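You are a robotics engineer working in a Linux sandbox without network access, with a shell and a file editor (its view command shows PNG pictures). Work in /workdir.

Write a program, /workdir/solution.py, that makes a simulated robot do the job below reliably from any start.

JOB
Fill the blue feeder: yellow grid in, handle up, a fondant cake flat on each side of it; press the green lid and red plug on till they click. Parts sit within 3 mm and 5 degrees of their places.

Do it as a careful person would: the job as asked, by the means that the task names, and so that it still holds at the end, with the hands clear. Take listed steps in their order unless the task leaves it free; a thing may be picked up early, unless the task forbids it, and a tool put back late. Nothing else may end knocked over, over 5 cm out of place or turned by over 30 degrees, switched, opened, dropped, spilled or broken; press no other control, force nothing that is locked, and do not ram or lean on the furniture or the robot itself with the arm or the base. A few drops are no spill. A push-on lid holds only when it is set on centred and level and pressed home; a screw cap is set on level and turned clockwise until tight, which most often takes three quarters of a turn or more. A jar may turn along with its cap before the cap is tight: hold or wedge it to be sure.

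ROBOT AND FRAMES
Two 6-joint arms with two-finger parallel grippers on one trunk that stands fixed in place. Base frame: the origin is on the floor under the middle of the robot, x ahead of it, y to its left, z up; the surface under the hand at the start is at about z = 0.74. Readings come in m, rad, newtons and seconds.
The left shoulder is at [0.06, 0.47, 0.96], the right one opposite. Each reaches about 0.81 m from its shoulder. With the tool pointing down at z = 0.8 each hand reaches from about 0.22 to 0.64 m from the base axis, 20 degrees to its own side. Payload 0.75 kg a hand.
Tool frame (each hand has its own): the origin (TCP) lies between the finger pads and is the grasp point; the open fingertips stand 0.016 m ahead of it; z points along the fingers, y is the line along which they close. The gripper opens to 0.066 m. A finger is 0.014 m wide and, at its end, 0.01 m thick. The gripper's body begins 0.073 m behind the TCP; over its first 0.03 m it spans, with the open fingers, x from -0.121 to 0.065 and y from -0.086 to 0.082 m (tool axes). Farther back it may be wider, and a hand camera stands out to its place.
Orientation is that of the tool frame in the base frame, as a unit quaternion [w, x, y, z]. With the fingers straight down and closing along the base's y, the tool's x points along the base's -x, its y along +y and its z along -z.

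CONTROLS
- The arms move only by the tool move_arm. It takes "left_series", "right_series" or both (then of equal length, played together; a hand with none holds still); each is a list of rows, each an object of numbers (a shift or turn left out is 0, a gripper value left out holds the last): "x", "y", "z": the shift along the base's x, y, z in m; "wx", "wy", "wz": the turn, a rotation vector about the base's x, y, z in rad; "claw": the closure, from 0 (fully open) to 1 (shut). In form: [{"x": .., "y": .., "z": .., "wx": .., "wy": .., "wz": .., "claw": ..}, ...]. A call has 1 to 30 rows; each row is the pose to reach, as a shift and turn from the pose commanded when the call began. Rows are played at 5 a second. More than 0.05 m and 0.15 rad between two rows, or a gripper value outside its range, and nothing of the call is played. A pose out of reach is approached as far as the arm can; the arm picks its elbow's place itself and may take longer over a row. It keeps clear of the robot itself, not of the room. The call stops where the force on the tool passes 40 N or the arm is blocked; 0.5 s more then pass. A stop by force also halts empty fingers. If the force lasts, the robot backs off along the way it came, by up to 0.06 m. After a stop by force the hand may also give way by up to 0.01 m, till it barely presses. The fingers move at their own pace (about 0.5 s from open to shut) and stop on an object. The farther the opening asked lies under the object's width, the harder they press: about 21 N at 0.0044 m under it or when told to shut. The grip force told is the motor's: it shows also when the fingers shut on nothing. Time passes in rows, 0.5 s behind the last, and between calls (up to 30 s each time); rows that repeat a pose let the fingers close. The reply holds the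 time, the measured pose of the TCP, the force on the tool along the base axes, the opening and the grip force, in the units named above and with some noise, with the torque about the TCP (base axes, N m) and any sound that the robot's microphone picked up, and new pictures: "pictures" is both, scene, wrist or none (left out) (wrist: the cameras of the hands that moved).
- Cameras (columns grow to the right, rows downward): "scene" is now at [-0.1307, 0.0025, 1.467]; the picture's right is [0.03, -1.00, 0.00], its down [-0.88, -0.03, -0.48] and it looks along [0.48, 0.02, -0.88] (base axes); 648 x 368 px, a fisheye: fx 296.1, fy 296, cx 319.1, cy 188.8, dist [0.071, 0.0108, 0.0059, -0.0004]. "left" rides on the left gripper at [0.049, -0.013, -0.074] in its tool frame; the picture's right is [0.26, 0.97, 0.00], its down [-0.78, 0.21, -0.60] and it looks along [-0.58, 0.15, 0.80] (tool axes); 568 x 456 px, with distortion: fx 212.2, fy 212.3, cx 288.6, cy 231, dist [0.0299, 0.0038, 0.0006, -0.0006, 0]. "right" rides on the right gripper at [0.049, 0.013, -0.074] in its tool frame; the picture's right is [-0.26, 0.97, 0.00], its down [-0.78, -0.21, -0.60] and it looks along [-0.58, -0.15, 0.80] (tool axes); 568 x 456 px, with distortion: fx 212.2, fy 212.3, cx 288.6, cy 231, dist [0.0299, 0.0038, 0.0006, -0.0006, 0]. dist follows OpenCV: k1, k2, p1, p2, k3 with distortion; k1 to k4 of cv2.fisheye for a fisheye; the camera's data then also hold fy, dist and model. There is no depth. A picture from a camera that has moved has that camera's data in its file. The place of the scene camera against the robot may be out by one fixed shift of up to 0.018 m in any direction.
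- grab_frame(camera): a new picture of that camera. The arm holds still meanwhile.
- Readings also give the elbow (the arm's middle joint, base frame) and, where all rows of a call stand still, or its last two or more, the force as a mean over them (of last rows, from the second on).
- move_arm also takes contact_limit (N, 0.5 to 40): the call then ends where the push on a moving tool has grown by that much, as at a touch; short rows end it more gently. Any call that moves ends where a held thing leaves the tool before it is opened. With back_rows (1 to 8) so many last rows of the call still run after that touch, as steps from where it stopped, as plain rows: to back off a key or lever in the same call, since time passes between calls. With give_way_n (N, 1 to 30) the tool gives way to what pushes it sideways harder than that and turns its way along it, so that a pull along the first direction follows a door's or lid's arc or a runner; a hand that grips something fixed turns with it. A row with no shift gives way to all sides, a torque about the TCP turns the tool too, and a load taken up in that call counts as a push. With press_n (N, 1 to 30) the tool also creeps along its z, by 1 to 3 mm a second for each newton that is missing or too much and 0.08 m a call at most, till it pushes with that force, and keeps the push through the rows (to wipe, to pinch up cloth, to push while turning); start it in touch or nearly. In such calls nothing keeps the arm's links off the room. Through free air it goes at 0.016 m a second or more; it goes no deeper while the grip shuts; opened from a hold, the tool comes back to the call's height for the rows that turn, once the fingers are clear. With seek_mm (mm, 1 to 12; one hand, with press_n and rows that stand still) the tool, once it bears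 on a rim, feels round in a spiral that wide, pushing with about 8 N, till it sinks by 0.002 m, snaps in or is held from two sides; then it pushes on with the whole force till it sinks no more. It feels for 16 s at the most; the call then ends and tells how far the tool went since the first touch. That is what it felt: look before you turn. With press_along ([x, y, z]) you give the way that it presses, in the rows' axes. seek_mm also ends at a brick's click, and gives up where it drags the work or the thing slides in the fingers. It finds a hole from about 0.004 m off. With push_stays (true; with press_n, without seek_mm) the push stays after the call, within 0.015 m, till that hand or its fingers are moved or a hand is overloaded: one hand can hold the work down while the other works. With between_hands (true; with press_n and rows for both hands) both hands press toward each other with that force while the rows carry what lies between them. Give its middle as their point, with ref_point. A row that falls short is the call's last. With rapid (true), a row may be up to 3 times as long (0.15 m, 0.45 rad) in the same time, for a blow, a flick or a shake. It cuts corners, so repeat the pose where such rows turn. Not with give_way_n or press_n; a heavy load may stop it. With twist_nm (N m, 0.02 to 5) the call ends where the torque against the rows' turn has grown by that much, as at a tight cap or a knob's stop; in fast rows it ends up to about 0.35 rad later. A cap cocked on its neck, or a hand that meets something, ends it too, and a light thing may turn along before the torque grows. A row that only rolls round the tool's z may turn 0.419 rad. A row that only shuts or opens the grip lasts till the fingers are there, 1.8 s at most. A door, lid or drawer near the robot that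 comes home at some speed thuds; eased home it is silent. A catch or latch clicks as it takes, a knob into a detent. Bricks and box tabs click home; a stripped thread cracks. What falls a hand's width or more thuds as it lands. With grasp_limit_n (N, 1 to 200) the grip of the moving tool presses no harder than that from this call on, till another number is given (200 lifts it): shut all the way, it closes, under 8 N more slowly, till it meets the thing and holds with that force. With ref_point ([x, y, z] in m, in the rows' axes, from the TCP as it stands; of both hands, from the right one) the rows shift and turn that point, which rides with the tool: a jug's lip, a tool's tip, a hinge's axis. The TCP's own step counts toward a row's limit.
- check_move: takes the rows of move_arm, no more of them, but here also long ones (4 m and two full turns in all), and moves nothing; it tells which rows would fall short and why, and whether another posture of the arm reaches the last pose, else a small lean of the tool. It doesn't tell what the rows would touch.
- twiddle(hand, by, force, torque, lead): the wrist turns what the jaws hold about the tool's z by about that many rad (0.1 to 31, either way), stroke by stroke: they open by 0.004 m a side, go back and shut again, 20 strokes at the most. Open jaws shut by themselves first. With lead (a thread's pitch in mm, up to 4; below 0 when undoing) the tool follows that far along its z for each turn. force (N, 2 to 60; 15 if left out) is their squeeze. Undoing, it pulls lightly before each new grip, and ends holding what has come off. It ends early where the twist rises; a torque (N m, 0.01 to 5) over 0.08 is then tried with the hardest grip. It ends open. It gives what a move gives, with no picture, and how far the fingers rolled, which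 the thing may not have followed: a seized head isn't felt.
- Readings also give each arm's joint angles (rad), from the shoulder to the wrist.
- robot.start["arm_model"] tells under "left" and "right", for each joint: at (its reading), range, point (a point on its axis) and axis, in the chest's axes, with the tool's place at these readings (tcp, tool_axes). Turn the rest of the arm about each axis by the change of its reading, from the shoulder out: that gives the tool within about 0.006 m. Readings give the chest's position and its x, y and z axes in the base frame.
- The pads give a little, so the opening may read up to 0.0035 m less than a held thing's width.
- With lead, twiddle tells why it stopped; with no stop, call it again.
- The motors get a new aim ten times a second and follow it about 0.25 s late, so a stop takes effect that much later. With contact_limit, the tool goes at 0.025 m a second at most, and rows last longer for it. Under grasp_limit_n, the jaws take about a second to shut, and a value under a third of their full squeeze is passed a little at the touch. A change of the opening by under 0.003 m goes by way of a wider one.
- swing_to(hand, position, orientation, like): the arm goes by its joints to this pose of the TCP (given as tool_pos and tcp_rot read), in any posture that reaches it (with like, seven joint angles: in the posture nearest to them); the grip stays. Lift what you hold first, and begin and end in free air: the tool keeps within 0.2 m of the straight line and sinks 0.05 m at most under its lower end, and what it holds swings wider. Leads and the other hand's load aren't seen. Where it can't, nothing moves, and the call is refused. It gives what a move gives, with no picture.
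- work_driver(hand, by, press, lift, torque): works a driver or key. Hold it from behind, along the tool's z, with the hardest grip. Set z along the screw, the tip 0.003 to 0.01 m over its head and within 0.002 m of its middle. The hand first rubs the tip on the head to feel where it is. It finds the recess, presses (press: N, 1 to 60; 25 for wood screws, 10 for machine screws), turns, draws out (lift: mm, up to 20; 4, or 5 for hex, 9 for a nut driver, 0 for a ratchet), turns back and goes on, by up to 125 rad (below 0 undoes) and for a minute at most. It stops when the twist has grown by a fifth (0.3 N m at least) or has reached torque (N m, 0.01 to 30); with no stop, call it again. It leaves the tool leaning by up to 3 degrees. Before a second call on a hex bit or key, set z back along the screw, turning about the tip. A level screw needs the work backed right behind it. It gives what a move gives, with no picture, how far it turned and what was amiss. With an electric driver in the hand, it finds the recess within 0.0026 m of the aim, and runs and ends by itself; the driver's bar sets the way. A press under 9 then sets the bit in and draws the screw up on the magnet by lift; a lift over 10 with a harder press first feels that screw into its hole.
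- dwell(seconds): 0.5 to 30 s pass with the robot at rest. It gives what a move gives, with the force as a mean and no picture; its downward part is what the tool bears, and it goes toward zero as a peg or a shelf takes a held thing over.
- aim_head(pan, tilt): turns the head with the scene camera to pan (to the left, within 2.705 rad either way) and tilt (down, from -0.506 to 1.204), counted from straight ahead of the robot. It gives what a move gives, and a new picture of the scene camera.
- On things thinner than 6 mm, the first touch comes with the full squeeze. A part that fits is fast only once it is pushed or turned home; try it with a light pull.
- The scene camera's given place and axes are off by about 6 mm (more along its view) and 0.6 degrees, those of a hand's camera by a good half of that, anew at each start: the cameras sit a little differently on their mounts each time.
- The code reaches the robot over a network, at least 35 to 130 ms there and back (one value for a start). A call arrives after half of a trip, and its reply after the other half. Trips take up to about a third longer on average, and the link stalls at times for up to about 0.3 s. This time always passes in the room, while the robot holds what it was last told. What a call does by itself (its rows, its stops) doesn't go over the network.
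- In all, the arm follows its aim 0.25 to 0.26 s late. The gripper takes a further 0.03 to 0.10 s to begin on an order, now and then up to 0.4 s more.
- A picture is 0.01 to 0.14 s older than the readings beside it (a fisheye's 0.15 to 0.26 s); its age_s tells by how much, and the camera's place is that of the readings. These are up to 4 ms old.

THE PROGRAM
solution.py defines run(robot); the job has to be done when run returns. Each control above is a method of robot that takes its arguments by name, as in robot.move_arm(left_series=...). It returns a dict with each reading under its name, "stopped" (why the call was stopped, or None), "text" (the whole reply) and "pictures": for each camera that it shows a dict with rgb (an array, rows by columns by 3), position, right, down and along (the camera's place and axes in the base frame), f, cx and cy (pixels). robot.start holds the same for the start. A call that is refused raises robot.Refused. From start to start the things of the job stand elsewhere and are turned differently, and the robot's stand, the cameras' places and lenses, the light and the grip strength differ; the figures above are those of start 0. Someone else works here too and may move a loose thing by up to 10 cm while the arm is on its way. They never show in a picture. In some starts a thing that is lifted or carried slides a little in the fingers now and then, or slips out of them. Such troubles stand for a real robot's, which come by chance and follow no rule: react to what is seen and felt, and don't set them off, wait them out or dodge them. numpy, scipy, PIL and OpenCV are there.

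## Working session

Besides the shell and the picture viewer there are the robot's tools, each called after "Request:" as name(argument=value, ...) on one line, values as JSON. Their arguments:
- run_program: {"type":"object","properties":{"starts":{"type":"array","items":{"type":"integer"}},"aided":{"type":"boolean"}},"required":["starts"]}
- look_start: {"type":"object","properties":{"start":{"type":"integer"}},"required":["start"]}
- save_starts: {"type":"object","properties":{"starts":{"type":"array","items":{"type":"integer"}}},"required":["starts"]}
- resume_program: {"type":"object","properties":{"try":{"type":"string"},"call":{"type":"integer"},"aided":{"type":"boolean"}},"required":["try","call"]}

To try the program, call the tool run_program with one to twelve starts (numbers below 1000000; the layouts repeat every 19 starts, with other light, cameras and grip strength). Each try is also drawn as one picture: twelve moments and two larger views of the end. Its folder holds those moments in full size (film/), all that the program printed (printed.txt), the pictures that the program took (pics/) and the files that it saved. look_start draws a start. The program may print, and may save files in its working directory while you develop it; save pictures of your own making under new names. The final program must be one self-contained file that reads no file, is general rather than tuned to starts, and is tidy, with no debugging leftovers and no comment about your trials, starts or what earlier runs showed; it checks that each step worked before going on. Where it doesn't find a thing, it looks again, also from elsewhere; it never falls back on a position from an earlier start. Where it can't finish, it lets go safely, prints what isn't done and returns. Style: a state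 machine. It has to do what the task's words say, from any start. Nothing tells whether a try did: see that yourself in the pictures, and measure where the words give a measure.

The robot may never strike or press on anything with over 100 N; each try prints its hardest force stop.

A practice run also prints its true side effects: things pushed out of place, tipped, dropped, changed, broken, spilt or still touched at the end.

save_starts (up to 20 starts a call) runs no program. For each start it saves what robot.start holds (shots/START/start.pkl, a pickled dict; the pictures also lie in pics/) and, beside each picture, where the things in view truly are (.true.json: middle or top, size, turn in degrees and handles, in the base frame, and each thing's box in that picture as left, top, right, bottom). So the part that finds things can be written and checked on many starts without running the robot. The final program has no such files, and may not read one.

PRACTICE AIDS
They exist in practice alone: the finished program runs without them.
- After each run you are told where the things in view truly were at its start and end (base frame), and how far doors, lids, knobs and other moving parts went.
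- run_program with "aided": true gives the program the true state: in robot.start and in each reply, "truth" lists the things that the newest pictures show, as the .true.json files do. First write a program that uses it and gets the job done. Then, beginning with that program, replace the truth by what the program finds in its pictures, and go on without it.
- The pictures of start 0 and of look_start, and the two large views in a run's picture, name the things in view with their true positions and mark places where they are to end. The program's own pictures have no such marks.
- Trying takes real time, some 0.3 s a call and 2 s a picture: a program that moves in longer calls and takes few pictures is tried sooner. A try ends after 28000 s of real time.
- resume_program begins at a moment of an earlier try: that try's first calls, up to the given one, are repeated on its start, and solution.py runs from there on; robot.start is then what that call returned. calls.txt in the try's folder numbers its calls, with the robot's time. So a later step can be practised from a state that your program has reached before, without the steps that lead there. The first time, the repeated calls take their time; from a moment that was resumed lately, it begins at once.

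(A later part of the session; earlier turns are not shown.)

```bash
cd /workdir && cat dev/p1_geom.py dev/p2_shapes.py dev/p2b_parts.py
```

```text
import collections
import itertools
import re

import cv2
import numpy as np
from scipy.spatial.transform import Rotation

MM = 0.001
DEG = np.pi / 180
TABLE = 0.74
UP = np.array([0.0, 0.0, 1.0])


# ------------------------------------------------------------------ poses

def turn(vector):
    return cv2.Rodrigues(np.asarray(vector, float))[0]


def turn_vector(matrix):
    return Rotation.from_matrix(matrix).as_rotvec()


def pose(position=(0, 0, 0), rotation=np.eye(3)):
    result = np.eye(4)
    result[:3, :3], result[:3, 3] = rotation, position
    return result


def flat_pose(x, y, z, yaw=0.0):
    return pose((x, y, z), turn(UP * yaw))


def inverse(p):
    return pose(-p[:3, :3].T @ p[:3, 3], p[:3, :3].T)


def apply(p, points):
    return np.asarray(points) @ p[:3, :3].T + p[:3, 3]


def nudged(p, step):
    """The pose shifted by step[:3] and turned about its own origin by step[3:]."""
    return pose(p[:3, 3] + step[:3], turn(step[3:]) @ p[:3, :3])


def difference(a, b):
    """The step that nudges b onto a."""
    return np.r_[a[:3, 3] - b[:3, 3], turn_vector(a[:3, :3] @ b[:3, :3].T)]


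def yaw_of(p):
    return np.arctan2(p[1, 0], p[0, 0])


def wrapped(angle, period=2 * np.pi):
    return (angle + period / 2) % period - period / 2


def unit(vectors):
    return vectors / np.maximum(np.linalg.norm(vectors, axis=-1, keepdims=True), 1e-12)


def orthonormal(matrix):
    u, _, v = np.linalg.svd(matrix)
    return u @ v


def angle_about(axis, a, b):
    """The turn about axis that takes a toward b."""
    return np.arctan2(np.linalg.det([axis, a, b]), a @ b - (a @ axis) * (b @ axis))


def raised(place, height):
    return pose(place[:3, 3] + UP * height, place[:3, :3])


def sideways(offset):
    """How far an offset (shift and turn) takes the edges of a part sideways."""
    return np.linalg.norm([*offset[:2], 0.05 * offset[5]])


def leaning(offset):
    return np.hypot(*offset[3:5])


def variances(shift, angle):
    """A pose's covariance from spreads in mm and degrees, each one number or three."""
    return np.diag(np.r_[np.broadcast_to(shift, 3) * MM, np.broadcast_to(angle, 3) * DEG] ** 2)


# ------------------------------------------------------------------ shapes

class Shape:
    """A part as boxes and upright drums, with sample points along its edges.

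    Its origin is the middle of its underside. Lengths are given in mm.
    """

    SPACING = 3.0

    def __init__(self, colour, extent=(0, 0, 0)):
        self.colour = colour
        self.half_length, self.half_width, self.height = np.array(extent) * MM
        self.boxes, self.drums, self.samples = [], [], []

    def _add(self, points, tangent, normal_a, normal_b, rounding, mark):
        columns = [np.broadcast_to(c, points.shape) for c in (points * MM, tangent, normal_a, normal_b)]
        extras = np.broadcast_to([rounding * MM, mark * MM], (len(points), 2))
        self.samples.append(np.hstack(columns + [extras]))

    def _line(self, start, end, normal_a, normal_b, rounding=0.0, mark=0, spacing=SPACING):
        length = np.linalg.norm(end - start)
        if length > 6:
            steps = np.linspace(2.5, length - 2.5, max(2, int(length / spacing)))
            tangent = (end - start) / length
            self._add(start + steps[:, None] * tangent, tangent, normal_a, normal_b, rounding, mark)

    def _circle(self, radius, z, outward, upward, rounding=0.0, mark=0):
        angles = np.linspace(0, 2 * np.pi, 60, endpoint=False)
        radial = np.c_[np.cos(angles), np.sin(angles), 0 * angles]
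        self._add(radial * radius + UP * z, np.cross(UP, radial), radial * outward, UP * upward, rounding, mark)

    def box(self, xs, ys, zs, rounding=0.0):
        bounds, axes = np.array([xs, ys, zs], float), np.eye(3)
        self.boxes.append(bounds.T * MM)
        for along, i, j in itertools.product(range(3), (0, 1), (0, 1)):
            a, b = (along + 1) % 3, (along + 2) % 3
            corner = axes[a] * bounds[a, i] + axes[b] * bounds[b, j]
            ends = [corner + axes[along] * value for value in bounds[along]]
            self._line(*ends, axes[a] * (2 * i - 1), axes[b] * (2 * j - 1), rounding)
        return self

    def drum(self, radius, zs, rounding=(0.0, 0.0)):
        self.drums.append(np.array([radius, *zs]) * MM)
        self._circle(radius, zs[0], 1, -1, rounding[0])
        self._circle(radius, zs[1], 1, 1, rounding[1])
        return self

    def slot(self, xs, ys, z):
        """The outline of an opening in a level face."""
        corners = np.array([[xs[0], ys[0], z], [xs[1], ys[0], z], [xs[1], ys[1], z], [xs[0], ys[1], z]], float)
        gap = min(np.ptp(xs), np.ptp(ys))
        for start, end in zip(corners, np.roll(corners, -1, 0)):
            self._line(start, end, np.cross(UP, unit(end - start)), UP, mark=gap, spacing=7.0)
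        return self

    def bore(self, radius, z):
        self._circle(radius, z, -1, 1, mark=radius)
        return self

    def edges(self, eye):
        """Edge samples, with the outlines of the drums as seen from eye."""
        rows = list(self.samples)
        reach, bearing = np.hypot(*eye[:2]), np.arctan2(eye[1], eye[0])
        for radius, low, high in self.drums:
            for side in (-1, 1) if reach > radius * 1.1 else ():
                angle = bearing + side * np.arccos(radius / reach)
                radial = np.array([np.cos(angle), np.sin(angle), 0])
                rows.append([np.r_[radial * radius + UP * z, UP, radial, radial, 0, 0]
                             for z in np.linspace(low + 2 * MM, high - 2 * MM, 7)])
        return np.vstack(rows)

    def hit(self, eye, rays):
        """How far each ray goes till it meets the shape, and which face it meets."""
        depth, face = np.full(len(rays), np.inf), np.zeros(len(rays), int)
        rays = np.where(np.abs(rays) < 1e-9, 1e-9, rays)

        def keep(near, far, faces):
            nearer = (near <= far) & (near > 0) & (near < depth)
            depth[nearer], face[nearer] = near[nearer], faces[nearer]

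        for low, high in self.boxes:
            a, b = (low - eye) / rays, (high - eye) / rays
            near = np.minimum(a, b)
            keep(near.max(1), np.maximum(a, b).min(1), near.argmax(1))
        for radius, low, high in self.drums:
            square, half = (rays[:, :2] ** 2).sum(1), rays[:, :2] @ eye[:2]
            root = half ** 2 - square * (eye[:2] @ eye[:2] - radius ** 2)
            spread = np.sqrt(np.maximum(root, 0))
            a, b = (low - eye[2]) / rays[:, 2], (high - eye[2]) / rays[:, 2]
            side, cap = (-half - spread) / square, np.minimum(a, b)
            far = np.where(root > 0, np.minimum((spread - half) / square, np.maximum(a, b)), -np.inf)
            keep(np.maximum(side, cap), far, np.where(cap > side, 2, 3))
        return depth, face


def span(half):
    return -half, half


def feeder_shape():
    shape = Shape('blue', (58, 66, 54)).box(span(55.5), span(63.5), (0, 4))
    for side in (-1, 1):
        shape.box(sorted((side * 55.5, side * 58)), span(66), (0, 54))
        shape.box(span(58), sorted((side * 63.5, side * 66)), (0, 54))
        shape.slot(span(40), sorted((side * 17.5, side * 43.5)), 4)
    return shape


def grid_shape():
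    shape = Shape('yellow', (54, 62, 45)).box(span(54), span(62), (0, 2.7)).box(span(40), span(2), (1, 45), 1.5)
    for side, row, column in itertools.product((-1, 1), range(6), (-34, 0, 34)):
        y = side * (10.3 + 8 * row)
        shape.slot((column - 14.5, column + 14.5), (y - 2.2, y + 2.2), 2.7)
    return shape


FEEDER, GRID, LID, PLUG = 'feeder', 'grid', 'lid', 'plug'
CAKES = ('first cake', 'second cake')
CAKE_SHAPE = Shape('cream', (50, 21, 38)).box(span(50), span(21), (0.5, 37.7), 2.5)
SHAPES = {
    FEEDER: feeder_shape(),
    LID: Shape('green', (61.5, 69.5, 28)).box(span(61.5), span(69.5), (0, 10.5)).drum(18.5, (10.5, 28), (0, 1.5))
    .bore(10.3, 28),
    GRID: grid_shape(),
    CAKES[0]: CAKE_SHAPE,
    CAKES[1]: CAKE_SHAPE,
    PLUG: Shape('red', (15, 15, 23)).drum(15, (8, 23), (1, 2)).drum(9, (0, 8)),
}
```

```bash
cd /workdir && cat dev/p3_view.py dev/p4_search.py
```

```text
# ------------------------------------------------------------------ pictures

def ramp(value, low, high):
    return np.clip((value - low) / (high - low), 0, 1)


class View:
    """One picture with its lens, its place as read, and maps of the parts' colours."""

    def __init__(self, picture, white=None):
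        self.rgb = picture['rgb'].astype(np.float32)
        self.size = np.array(self.rgb.shape[1::-1])
        self.focal = np.array([picture['f'], picture['fy']])
        self.centre = np.array([picture['cx'], picture['cy']])
        self.dist = np.asarray(picture['dist'], float)
        self.fisheye = picture['model'] == 'fisheye'
        axes = np.c_[picture['right'], picture['down'], picture['along']]
        self.read_pose = pose(picture['position'], orthonormal(axes))
        self.smooth = cv2.GaussianBlur(self.rgb, (0, 0), 0.7)
        self.white = self._table_tint() if white is None else white
        red, green, blue = np.moveaxis(np.log(self.smooth / self.white + 10), 2, 0)
        self.light = green
        self.cream = 2 * green - red - blue
        self.maps = {
            'blue': ramp(np.minimum(blue - red, 2 * (blue - green)), 0.15, 0.35),
            'green': ramp(np.minimum(green - red, green - blue), 0.08, 0.22),
            'yellow': ramp(green - blue - 2 * np.maximum(red - green - 0.2, 0), 0.3, 0.6) * ramp(red - green, -0.15, 0),
            'red': ramp(red - green - np.maximum(green - blue, 0), 0.25, 0.5),
        }
        grey = 1 - np.max(list(self.maps.values()), axis=0)
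        self.dark = grey * ramp(-green, -np.log(72), -np.log(55))
        self.maps['cream'] = grey * (1 - self.dark)
        self.maps['black'] = grey * ramp(-green, -np.log(110), -np.log(80))

    def _table_tint(self):
        pixels = self.smooth[::3, ::3].reshape(-1, 3)
        pale = pixels[(pixels.min(1) > 80) & (pixels.max(1) < 245) & (pixels.min(1) > 0.66 * pixels.max(1))]
        return np.median(pale / pale[:, 1:2], axis=0).astype(np.float32) if len(pale) > 50 else np.ones(3, np.float32)

    def _distort(self, xy):
        square = (xy ** 2).sum(-1, keepdims=True)
        if self.fisheye:
            radius = np.sqrt(square) + 1e-12
            angle = np.arctan(radius)
            return xy / radius * angle * (1 + sum(k * angle ** (2 * i + 2) for i, k in enumerate(self.dist)))
        k1, k2, p1, p2, k3 = self.dist
        square = np.minimum(square, 5.0)
        x, y = xy[..., :1], xy[..., 1:]
        skew = np.concatenate([2 * p1 * x * y + p2 * (square + 2 * x * x),
                               p1 * (square + 2 * y * y) + 2 * p2 * x * y], -1)
        return xy * (1 + square * (k1 + square * (k2 + square * k3))) + skew

    def project(self, points):
        """Pixels of points given in the camera's frame; far outside for what lies behind it."""
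        depth = points[..., 2:]
        pixels = self._distort(points[..., :2] / np.maximum(depth, 1e-3)) * self.focal + self.centre
        return np.where(depth > 5 * MM, pixels, -1e3)

    def rays(self, pixels):
        goal = (np.asarray(pixels, float) - self.centre) / self.focal
        xy = goal.copy()
        for _ in range(25 if self.fisheye else 8):
            xy = xy * (np.linalg.norm(goal, axis=-1, keepdims=True) + 1e-9) / (
                np.linalg.norm(self._distort(xy), axis=-1, keepdims=True) + 1e-9)
        xy = xy + (not self.fisheye) * (goal - self._distort(xy))
        return unit(np.concatenate([xy, np.ones_like(xy[..., :1])], -1))

    def inside(self, pixels, margin=0):
        return ((pixels >= margin) & (pixels <= self.size - 1 - margin)).all(-1)

    @staticmethod
    def sample(image, pixels):
        """The image's values at a two-dimensional array of pixels."""
        return cv2.remap(image, pixels.astype(np.float32), None, cv2.INTER_LINEAR, borderMode=cv2.BORDER_REPLICATE)


OUTLINE, CREASE, MARK = range(3)
Sighting = collections.namedtuple('Sighting', 'place information pull edges support')


def first_hits(bodies, rays):
    """For rays from the camera: depth, index of the body met (-1 for none) and its face."""
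    depth, body, face = np.full(len(rays), np.inf), np.full(len(rays), -1), np.zeros(len(rays), int)
    for index, (shape, place) in enumerate(bodies):
        d, f = shape.hit(inverse(place)[:3, 3], rays @ place[:3, :3])
        nearer = d < depth
        depth[nearer], body[nearer], face[nearer] = d[nearer], index, f[nearer]
    return depth, body, face


def expected_edges(view, bodies, index):
    """Where the edges of one of the bodies (shape, pose in the camera's frame) should show.

    Returns points in the body's frame, their pixels, outward normals in the picture and kinds.
    """
    shape, place = bodies[index]
    eye = inverse(place)[:3, 3]
    rows = shape.edges(eye)
    rows = rows[view.inside(view.project(apply(place, rows[:, :3])), 5)]
    points, tangent, a, b = (rows[:, i:i + 3] for i in (0, 3, 6, 9))
    rounding, gap, mark = rows[:, 12:13], rows[:, 13], rows[:, 13] > 0
    sight = unit(points - eye)
    depth = np.linalg.norm(points - eye, axis=1)
    across = unit(np.cross(tangent, sight))
    across *= np.where((across * np.where(mark[:, None], a, a + b)).sum(1) < 0, -1, 1)[:, None]
    probes = np.vstack([unit(sight + across * offset / view.focal[0]) for offset in (-2.5, -0.1, 0.1, 2.5)])
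    depths, met, faces = (found.reshape(4, -1) for found in first_hits(bodies, probes @ place[:3, :3].T))
    body_in, body_0, body_1, body_out = met
    face_in, face_0, face_1, face_out = faces
    nearest = depths[1:3].min(0)
    shows = (nearest > depth - 1.5 * MM) & (body_0 == index) & (body_in == index)
    shows &= np.abs((sight * tangent).sum(1)) < 0.97
    outline = ~mark & (body_1 != index) & (body_out != index)
    within = (body_1 == index) & (body_out == index) & (face_in == face_0) & (face_out == face_1)
    crease = ~mark & within & (face_0 != face_1) & (nearest < depth + 3 * MM)
    resolved = gap * (across * a).sum(1) * view.focal[0] / depth > 3.5
    keep = shows & (outline | crease | (resolved & within & ((sight * b).sum(1) < -0.35)))
    facing = ((sight * a).sum(1) < 0) & ((sight * b).sum(1) < 0)
    points = points + rounding * (np.where(facing[:, None], unit(a + b), across) - a - b)
    points, tangent, across = points[keep], tangent[keep], across[keep]
    pixels = view.project(apply(place, points))
    along = unit(view.project(apply(place, points + tangent * 1e-4)) - pixels)
    normals = along[:, ::-1] * [1, -1]
    normals *= np.sign((normals * (view.project(apply(place, points + across * 1e-4)) - pixels)).sum(1))[:, None]
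    kinds = np.where(outline, OUTLINE, np.where(mark, MARK, CREASE))[keep]
    return points, pixels, normals, kinds


def find_edges(view, colour, pixels, normals, kinds, reach):
    """Searches along each normal for the edge. Returns its offset in pixels and a weight."""
    pad = 5
    offsets = np.arange(-2 * reach - pad, 2 * reach + pad + 1) / 2
    line = pixels[:, None] + normals[:, None] * offsets[:, None]
    aside = normals[:, None, ::-1] * [1, -1]
    profile = sum(view.sample(view.smooth, line + aside * shift) for shift in (-1, 0, 1)) / 3
    own, dark = view.sample(view.maps[colour], line), view.sample(view.dark, line)
    count = len(offsets) - 2 * pad

    def at(values, shift):
        return values[:, pad + shift:pad + shift + count]

    slope = np.gradient(profile, axis=1) * 2
    strength = np.linalg.norm(slope, axis=2)
    peak = (at(strength, 0) >= at(strength, -1)) & (at(strength, 0) > at(strength, 1))
    inner, outer = at(own, -4), at(own, 4)
    if colour == 'cream':
        tint = view.sample(view.cream, line)
        fits = inner * np.maximum(1 - outer, ramp(at(tint, -5) - at(tint, 5), 0.0, 0.04))
    else:
        beyond = [view.sample(view.maps[colour], at(line, 0) + normals[:, None] * reach * part)
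                  for part in ((0.2, 0.35, 0.5) if reach > 6 else ())]
        fits = inner * (1 - np.max([outer, *beyond], axis=0))
    fits = np.where((kinds == OUTLINE)[:, None], fits, inner * outer)
    darker = at(slope[..., 0] + slope[..., 1], 0) < 0
    fits = np.where((kinds == MARK)[:, None], inner * np.maximum(darker, 1 - outer), fits)
    fits = fits * view.inside(at(line, 0), 3) * ramp(at(strength, 0), 1.5, 5.0)
    score = peak * fits * np.minimum(at(strength, 0), 25) ** 0.5 * np.exp(-0.7 * (offsets[pad:-pad] / reach) ** 2)
    best, rows = score.argmax(1), np.arange(len(pixels))
    before, middle, after = (at(strength, shift)[rows, best] for shift in (-1, 0, 1))
    fine = np.clip(0.5 * (after - before) / np.maximum(2 * middle - before - after, 1e-6), -0.5, 0.5)
    weight = (score[rows, best] > 0) * ramp(fits[rows, best], 0.3, 0.7)
    return offsets[pad:-pad][best] + fine / 2, weight, at(dark, 5)[rows, best]


def edge_slopes(view, place, points, normals):
    """Pixels of a body's points, and how they move along the normals as its pose is nudged."""
    seen = apply(place, points)
    pixels = view.project(seen)
    by_shift = np.stack([((view.project(seen + axis * 1e-5) - pixels) * normals).sum(1) / 1e-5
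                         for axis in np.eye(3)], 1)
    return pixels, np.c_[by_shift, np.cross(seen - place[:3, 3], by_shift)]


def fit_pose(view, place, prior, spread, points, targets, normals, weights, reach):
    """Robustly moves a pose so that its points fall on the edges found. Also returns the information."""
    stiffness = np.linalg.inv(spread)
    for _ in range(4):
        pixels, slopes = edge_slopes(view, place, points, normals)
        misses = ((pixels - targets) * normals).sum(1)
        weighted = slopes.T * weights / (1 + (misses / (reach / 4)) ** 2) * min(1, 3 / reach) ** 2
        information, pull = weighted @ slopes, weighted @ misses
        step = -np.linalg.solve(information + stiffness, pull + stiffness @ difference(place, prior))
        place = nudged(place, step)
    return place, information, pull + information @ step, misses


def track(view, bodies, index, spread):
    """Fits one of the bodies to the picture, starting from its pose, which has the covariance spread."""
    bodies = list(bodies)
    shape, prior = bodies[index]
    place, reach, last_rounds = prior, None, 2
    while last_rounds:
        bodies[index] = shape, place
        points, pixels, normals, kinds = expected_edges(view, bodies, index)
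        if len(points) < 12:
            return None
        if reach is None:
            slopes = edge_slopes(view, place, points, normals)[1]
            reach = int(np.clip(2 * np.percentile(np.sqrt(((slopes @ spread) * slopes).sum(1)), 75), 4, 36))
        offsets, weights, hidden = find_edges(view, shape.colour, pixels, normals, kinds, reach)
        if reach > 4 and shape.colour != 'cream' and (weights[kinds == OUTLINE] > 0.5).sum() > 25:
            weights = weights * (kinds == OUTLINE)
        weights = weights * (1 - hidden * (kinds == OUTLINE))
        spacing = Shape.SPACING * MM * view.focal[0] / np.linalg.norm(apply(place, points), axis=1)
        trust = weights * np.minimum(spacing / 4, 1) * np.array([1.0, 0.4, 0.4])[kinds]
        place, information, pull, misses = fit_pose(
            view, place, prior, spread, points, pixels + normals * offsets[:, None], normals, trust, reach)
        last_rounds -= reach == 2
        reach = max(2, int(reach * 0.7))
    covered = view.sample(view.dark, pixels[:, None] + normals[:, None] * [[-2.5], [2.5]]).max(1) > 0.5
    covered |= view.sample(view.maps['black'], (pixels - 2.5 * normals)[:, None])[:, 0] > 0.5
    counted = ~covered & ((kinds == OUTLINE) | (kinds == MARK))
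    matched = (weights > 0.3) & (np.abs(misses) < 1.0)
    return Sighting(place, information, pull, int(matched.sum()), (matched & counted).sum() / (counted.sum() + 5))


# ------------------------------------------------------------------ searching the table

CELL = 2.5 * MM
SEARCH_CENTRE, SEARCH_RADIUS = np.array([0.46, 0.05]), 0.62
SEARCH_XS, SEARCH_YS = (0.15, 0.78), (-0.52, 0.62)


def rectangle_scores(evidence, length, width, weakest_side):
    """For each cell, how much a rectangle of that many cells stands out from its four sides."""
    band = 4
    inside = cv2.blur(evidence, (length - 2, width - 2))
    flank, end = cv2.blur(evidence, (length - 2, band - 1)), cv2.blur(evidence, (band - 1, width - 2))
    sides = [np.roll(strip, sign * (size + band) // 2, axis)
             for strip, size, axis in ((flank, width, 0), (end, length, 1)) for sign in (-1, 1)]
    mean = inside - sum(sides) / 4
    return 0.7 * (inside - np.max(sides, axis=0)) + 0.3 * np.minimum(mean, 0.3) if weakest_side else mean


def likely_places(view, camera, shape, floor, count):
    """Upright poses at the height floor at which the picture looks most like that shape, best first."""
    cream = shape.colour == 'cream'
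    height = {'cream': shape.height, 'red': 0.018, 'blue': 0.027}.get(shape.colour, 0.006)
    half = int(SEARCH_RADIUS / CELL)
    x, y = np.meshgrid(*(centre + np.arange(-half, half + 1) * CELL for centre in SEARCH_CENTRE))
    pixels = view.project(apply(inverse(camera), np.stack([x, y, np.full_like(x, floor + height)], -1)))
    own = view.sample(view.maps[shape.colour], pixels) * view.inside(pixels)
    if cream:
        tone = view.sample(view.light + 1.5 * view.cream, pixels)
        level = np.median(tone[own > 0.9]) if (own > 0.9).any() else 0
        coarse = np.clip((np.where(own > 0.9, tone, level) - level) * 200 + 128, 0, 255).astype(np.uint8)
        relief = tone - level - (cv2.medianBlur(coarse, 61).astype(np.float32) - 128) / 200
        evidence = np.where(own > 0.9, np.clip(relief, -0.05, 0.3), -0.05).astype(np.float32)
    else:
        evidence = own.astype(np.float32)
    length, width = (2 * int(size / CELL) + 1 for size in (shape.half_length, shape.half_width))
    best, best_yaw = np.zeros_like(evidence), np.zeros_like(evidence)
    for degrees in range(0, 180, 180 if shape.colour == 'red' else 6):
        rotation = cv2.getRotationMatrix2D((half, half), degrees, 1)
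        scores = rectangle_scores(cv2.warpAffine(evidence, rotation, x.shape), length, width, cream)
        scores = cv2.warpAffine(scores, rotation, x.shape, flags=cv2.INTER_LINEAR | cv2.WARP_INVERSE_MAP)
        best_yaw[scores > best] = degrees * DEG
        best = np.maximum(best, scores)
    best *= (x > SEARCH_XS[0]) & (x < SEARCH_XS[1]) & (y > SEARCH_YS[0]) & (y < SEARCH_YS[1])
    places = []
    while len(places) < count and best.max() > (0.04 if cream else 0.25):
        at = np.unravel_index(best.argmax(), best.shape)
        places.append(flat_pose(x[at], y[at], floor, best_yaw[at]))
        best[np.hypot(x - x[at], y - y[at]) < 2 * shape.half_width] = 0
    return places
```

```bash
cd /workdir && cat dev/p5_arm.py dev/p6_belief.py
```

```text
# ------------------------------------------------------------------ arms

SIDES = ('left', 'right')
PAD = pose((3.6 * MM, 0, 9.5 * MM))  # the hand's frame, between the pads 6 mm behind the fingertips, in the tool's
FINGERTIPS = np.array([(-7, 0, 6), (7, 0, 6)]) * MM  # the corners of a fingertip, in the hand's frame
PLAY = np.array([3.0, 16.0, 9.0, 4.0, 6.0, 4.0]) * 1e-3  # how far friction lets each joint trail its command
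STIFFNESS = np.array([150.0, 110.0, 190.0, 40.0, 100.0, 10.0])  # N m a rad
OPEN = 0.066


def other(side):
    return SIDES[side == 'left']


def nominal_mount(side):
    sign = 1 if side == 'left' else -1
    axes = np.c_[[0.26 * sign, 0.97, 0], [-0.78, 0.21 * sign, -0.6], [-0.58, 0.15 * sign, 0.8]]
    return inverse(PAD) @ pose((0.049, -0.013 * sign, -0.074), orthonormal(axes))


def calibrate_mount(view, side, opening):
    """The hand camera's pose in the hand's frame, from the outlines of the open fingers. None if they don't show."""
    points, tangents, outward = [], [], []
    for sign in (-1, 1):
        inner = opening / MM / 2 + 0.35
        lines = (((5, inner + 1.7, 5.7), (0.266, 0.253, -1), np.linspace(3, 24, 12), (1, 1, 0)),
                 ((0, inner, 5.7), (1, 0, 0), np.linspace(-2.4, 2.4, 6), (0, -1, 1)),
                 ((-5, inner, 5.7), (-0.266, 0.057, -1), np.linspace(3, 36, 12), (-1, -1, 0)))
        for start, direction, steps, out in lines:
            for step in steps:
                points.append((start + step * np.array(direction)) * [1, sign, 1] * MM)
                tangents.append(np.array(direction) * [1, sign, 1])
                outward.append(np.array(out) * [1, sign, 1])
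    points, tangents, outward = map(np.array, (points, tangents, outward))
    place = prior = inverse(nominal_mount(side))
    for reach in (26, 24, 16, 8, 4, 2):
        pixels = view.project(apply(place, points))
        normals = unit(view.project(apply(place, points + tangents * 1e-4)) - pixels)[:, ::-1] * [1, -1]
        normals *= np.sign((normals * (view.project(apply(place, points + outward * 1e-4)) - pixels)).sum(1))[:, None]
        offsets, weights, _ = find_edges(view, 'black', pixels, normals, np.full(len(points), OUTLINE), reach)
        place, _, _, misses = fit_pose(view, place, prior, variances(6, 0.3), points,
                                       pixels + normals * offsets[:, None], normals, weights * 3, reach)
    return inverse(place) if ((weights > 0.5) & (np.abs(misses) < 0.7)).sum() > 0.8 * len(points) else None


class Arm:
    """One arm's kinematics and its latest readings."""

    JOINTS = [0, 1, 3, 4, 5, 6]

    def __init__(self, side, start):
        model = start['arm_model'][side]
        chest = pose(start['chest position'], orthonormal(np.array(start['chest axes']).T))
        self.side = side
        self.rest = np.array(model['at'])[self.JOINTS]
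        self.limits = np.array(model['range'])[self.JOINTS]
        self.points = apply(chest, model['point'])[self.JOINTS]
        self.axes = unit(np.array(model['axis'])[self.JOINTS] @ chest[:3, :3].T)
        self.tool = chest @ pose(model['tcp'], orthonormal(np.array(model['tool_axes']).T))
        self.shoulder = self.points[1]
        self.play = np.zeros(6)  # how far the command is ahead of the readings
        self.ways = np.zeros(6)  # which way each joint was last driven
        self.read(start)

    def read(self, reply):
        """Takes the joints from the tool's pose, which is read more finely than they are."""
        w, *xyz = reply[f'{self.side}_tcp_rot']
        fine = self.solve(pose(reply[f'{self.side}_tool_pos'], Rotation.from_quat([*xyz, w]).as_matrix()))
        coarse = np.array(reply[f'{self.side}_joint angles'])[self.JOINTS]
        self.joints = fine if fine is not None and np.abs(fine - coarse).max() < 0.03 else coarse
        self.opening = reply[f'{self.side}_width']

    def forward(self, joints):
        rotation, shift = np.eye(3), np.zeros(3)
        for axis, point, change in zip(self.axes, self.points, joints - self.rest):
            step = turn(axis * change)
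            shift, rotation = shift + rotation @ (point - step @ point), rotation @ step
        return pose(shift, rotation) @ self.tool

    def slopes(self, place):
        """How a pose that rides on the hand shifts and turns with each joint, one column a joint."""
        mount = inverse(self.forward(self.joints)) @ place
        return np.array([difference(self.forward(self.joints + step) @ mount, place) / 1e-5
                         for step in np.eye(6) * 1e-5]).T

    def elbow(self, joints):
        waist, lift = self.axes[:2] * (joints - self.rest)[:2, None]
        return self.shoulder + turn(waist) @ turn(lift) @ (self.points[2] - self.shoulder)

    def wrist(self, tool):
        return apply(tool @ inverse(self.tool), self.points[4])

    def solve(self, tool):
        """The joints for a pose of the tool, elbow up and wrist bent down; None beyond the arm's length."""
        waist, lift, bend, twist, pitch, roll = self.axes
        upper, fore = self.points[2] - self.shoulder, self.points[4] - self.points[2]
        goal = self.wrist(tool) - self.shoulder
        cosine = (goal @ goal - upper @ upper - fore @ fore) / (2 * np.linalg.norm(upper) * np.linalg.norm(fore))
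        if abs(cosine) > 0.995:
            return None
        change = np.zeros(6)
        change[0] = angle_about(waist, upper + fore, goal)
        change[2] = np.arccos(cosine) - angle_about(bend, upper, fore)
        change[1] = angle_about(lift, upper + turn(bend * change[2]) @ fore, turn(-waist * change[0]) @ goal)
        arm = turn(waist * change[0]) @ turn(lift * change[1]) @ turn(bend * change[2])
        remaining = arm.T @ tool[:3, :3] @ self.tool[:3, :3].T
        change[4] = np.arccos(np.clip(twist @ remaining @ roll, -1, 1)) - angle_about(pitch, twist, roll)
        change[3] = angle_about(twist, turn(pitch * change[4]) @ roll, remaining @ roll)
        remaining = turn(-pitch * change[4]) @ turn(-twist * change[3]) @ remaining
        change[5] = angle_about(roll, pitch, remaining @ pitch)
        return wrapped(self.rest + change)


# ------------------------------------------------------------------ belief

class Belief:
    """A Kalman estimate of the arms' reading errors, the scene camera's pose and the parts' poses.

    A part's pose is kept relative to its parent: the table (None), a hand or another part.
    """

    def __init__(self, arms):
        self.arms = arms
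        self.mounts = {side: nominal_mount(side) for side in SIDES}
        self.parents, self.lost = {}, set()
        self.values, self.blocks = {}, {}
        names = [side + kind for side in SIDES for kind in (' joints', ' pad')] + ['scene', *SHAPES]
        for index, name in enumerate(names):
            self.blocks[name] = slice(6 * index, 6 * index + 6)
        self.cov = np.zeros((6 * len(names), 6 * len(names)))
        for side in SIDES:
            self._reset(side + ' joints', np.zeros(6), np.diag((np.array([1, 1.2, 1.2, 3, 2, 2.5]) * DEG) ** 2))
            self._reset(side + ' pad', PAD, variances(3.5, 0.5))

    def _reset(self, name, value, spread):
        block = self.blocks[name]
        self.cov[block, :] = self.cov[:, block] = 0
        self.cov[block, block], self.values[name] = spread, value

    def loosen(self, name, spread):
        self.cov[self.blocks[name], self.blocks[name]] += spread

    def set_scene_camera(self, read_pose):
        self._reset('scene', read_pose, variances(10, 0.7))

    def set_mount(self, side, mount):
        self.mounts[side] = mount
        self._reset(side + ' pad', PAD, variances(1.2, 0.5))

    def arm_moved(self, side, change):
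        """The readings' errors drift with the posture."""
        drift = np.array([1.5, 2.5, 3, 4, 4, 4]) ** 2 * 1e-6 * np.abs(change).max()
        self.loosen(side + ' joints', np.diag(drift + (np.abs(change) > 0) * 0.7e-3 ** 2 + 0.2e-3 ** 2))

    def put(self, name, place, parent, spread):
        """Starts a part afresh at that pose in the base frame."""
        self.parents[name] = parent
        self.lost.discard(name)
        self._reset(name, inverse(self.place(parent)) @ place, spread)

    def root(self, name):
        """The part that this one sits in or on, in the end; itself if it is loose."""
        return self.root(self.parents[name]) if self.parents.get(name) in SHAPES else name

    def lose(self, name):
        self.lost.add(self.root(name))

    def known(self):
        return [name for name in self.parents if self.root(name) not in self.lost]

    def held_by(self, side):
        return [name for name in self.known() if self.parents[name] == side]

    def place(self, name, values=None):
        """The pose of a part or a hand in the base frame."""
        values = values or self.values
        if name is None:
            return np.eye(4)
        if name in SIDES:
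            return self.arms[name].forward(self.arms[name].joints + values[name + ' joints']) @ values[name + ' pad']
        return self.place(self.parents[name], values) @ values[name]

    def camera(self, name, values=None):
        return (values or self.values)['scene'] if name == 'scene' else self.place(name, values) @ self.mounts[name]

    def joints_for(self, side, hand):
        """The readings at which the hand truly has that pose, or None."""
        joints = self.arms[side].solve(hand @ inverse(self.values[side + ' pad']))
        return None if joints is None else joints - self.values[side + ' joints']

    def hand_at(self, side, joints):
        return self.arms[side].forward(joints + self.values[side + ' joints']) @ self.values[side + ' pad']

    def _chain(self, name):
        if name is None or name == 'scene':
            return [name] if name else []
        return [name + ' joints', name + ' pad'] if name in SIDES else [name] + self._chain(self.parents[name])

    @staticmethod
    def _stepped(value, step):
        return value + step if value.ndim == 1 else nudged(value, step)

    def relative(self, camera, name):
        """A part's pose in a camera's frame, and how it changes with the whole estimate."""
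        def seen(values):
            return inverse(self.camera(camera, values)) @ self.place(name, values)

        here, slopes = seen(self.values), np.zeros((6, len(self.cov)))
        for key in set(self._chain(camera)) ^ set(self._chain(name)):
            for index, step in enumerate(np.eye(6) * 1e-5):
                moved = seen({**self.values, key: self._stepped(self.values[key], step)})
                slopes[:, self.blocks[key].start + index] = difference(moved, here) / 1e-5
        return here, slopes

    def leeway(self, name):
        """How far a part, and what it sits on, may have been moved or have slid unnoticed, as a covariance."""
        spread = np.zeros_like(self.cov)
        for key in set(self._chain(name)) & set(SHAPES):
            parent, block = self.parents[key], self.blocks[key]
            spread[block, block] = (variances((7, 7, 0), (0, 0, 5)) if parent is None else
                                    variances((3, 0.3, 3), (1, 5, 2)) if parent in SIDES else variances(1, 1))
        return spread

    def expectation(self, camera, name):
        """The covariance within which a camera should search for a part."""
        slopes = self.relative(camera, name)[1]
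        return slopes @ (self.cov + self.leeway(name)) @ slopes.T + variances(0.7, 0.4)

    def fuse(self, camera, name, sighting):
        """Takes a sighting in. One that surprises is put down to the part having moved."""
        scale = np.r_[np.ones(3), np.full(3, 20.0)]
        strengths, directions = np.linalg.eigh(sighting.information * np.outer(scale, scale))
        roots, directions = np.sqrt(strengths[strengths > 1e3]), directions[:, strengths > 1e3]
        whiten = (directions * roots).T / scale
        offset = directions.T @ (sighting.pull * scale) / roots
        roughness = 0.4 if name in CAKES else 0.08
        noise = np.eye(len(roots)) + whiten @ variances(roughness, roughness) @ whiten.T
        start, step, surprise = dict(self.values), np.zeros(len(self.cov)), 0.0
        for round_ in range(3):
            here, slopes = self.relative(camera, name)
            slopes = whiten @ slopes
            miss = slopes @ step - whiten @ difference(here, sighting.place) - offset
            if round_ == 0:
                surprise = miss @ np.linalg.solve(slopes @ self.cov @ slopes.T + noise, miss)
                if surprise > 30:
                    self.cov += self.leeway(name)
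                    if camera in SIDES:
                        self.arm_moved(camera, np.full(6, 0.3))
            gain = self.cov @ slopes.T @ np.linalg.inv(slopes @ self.cov @ slopes.T + noise)
            step = gain @ miss
            self.values = {key: self._stepped(value, step[self.blocks[key]]) for key, value in start.items()}
        self.cov -= gain @ slopes @ self.cov
        self.cov = (self.cov + self.cov.T) / 2
        self.surprise = surprise  #dev

    def bodies(self, camera):
        """The names of the known parts, and their shapes and poses in a camera's frame."""
        to_camera, names = inverse(self.camera(camera)), self.known()
        return names, [(SHAPES[name], to_camera @ self.place(name)) for name in names]

    def sight(self, camera, view, name, thorough=False):
        """Looks for a part where it is believed to be and, if thorough, round there. Returns a sighting or None."""
        names, bodies = self.bodies(camera)
        index, spread = names.index(name), self.expectation(camera, name)
        shape, expected = bodies[index]
        steps = [np.zeros(6)]
        if thorough:
            scale = np.r_[np.ones(3), np.full(3, 0.05)]
            sizes, directions = np.linalg.eigh(spread * np.outer(scale, scale))
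            steps += [directions[:, k] / scale * np.sqrt(sizes[k]) * far for far in (2, -2, 4, -4) for k in (5, 4, 3)]
        best = None
        for step in steps:
            bodies[index] = shape, nudged(expected, step)
            sighting = track(view, bodies, index, spread)
            if sighting and sighting.edges > 25 and sighting.support > (best.support if best else 0.5):
                best = sighting
            self.last = sighting  #dev
            if best and best.support > 0.75:
                break
        return best

    def search(self, camera, view, name):
        """Searches the whole table for a part, along with what it sits on. Returns whether it was found."""
        shape, root, found = SHAPES[name], self.root(name), []
        before = dict(self.values), dict(self.parents), set(self.lost), self.cov.copy()
        old_yaw = yaw_of(self.place(root)) if root in self.parents else 0
        seat = np.eye(4) if root == name else inverse(self.place(root)) @ self.place(name)
        twins = [self.place(twin)[:3, 3] for twin in self.known() if twin != name and SHAPES[twin] is shape]
        yaws = {'blue': range(0, 180, 30), 'cream': (0,), 'red': (0,)}.get(shape.colour, (0, 90))
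        spread = variances((8, 8, 0.1), (0.1, 0.1, 0.1 if name == PLUG else 12))

        def stand(place, spread):
            base = place @ inverse(seat)
            yaw = old_yaw + wrapped(yaw_of(base) - old_yaw, np.pi)
            self.put(root, flat_pose(*base[:2, 3], TABLE, yaw), None, spread)

        for place in likely_places(view, self.camera(camera), shape, TABLE + seat[2, 3], 4 if name in CAKES else 2):
            if all(np.linalg.norm(place[:2, 3] - twin[:2]) > 0.035 for twin in twins):
                for yaw in yaws:
                    stand(place @ flat_pose(0, 0, 0, yaw * DEG), spread)
                    found.append(self.sight(camera, view, name))
            if any(found) and name not in CAKES:
                break
        if not any(found):
            self.values, self.parents, self.lost, self.cov = before
            return False
        stand(self.camera(camera) @ max(filter(None, found), key=lambda sighting: sighting.support).place, spread)
        sighting = self.sight(camera, view, name)
        if sighting:
            self.fuse(camera, name, sighting)
        return True
```

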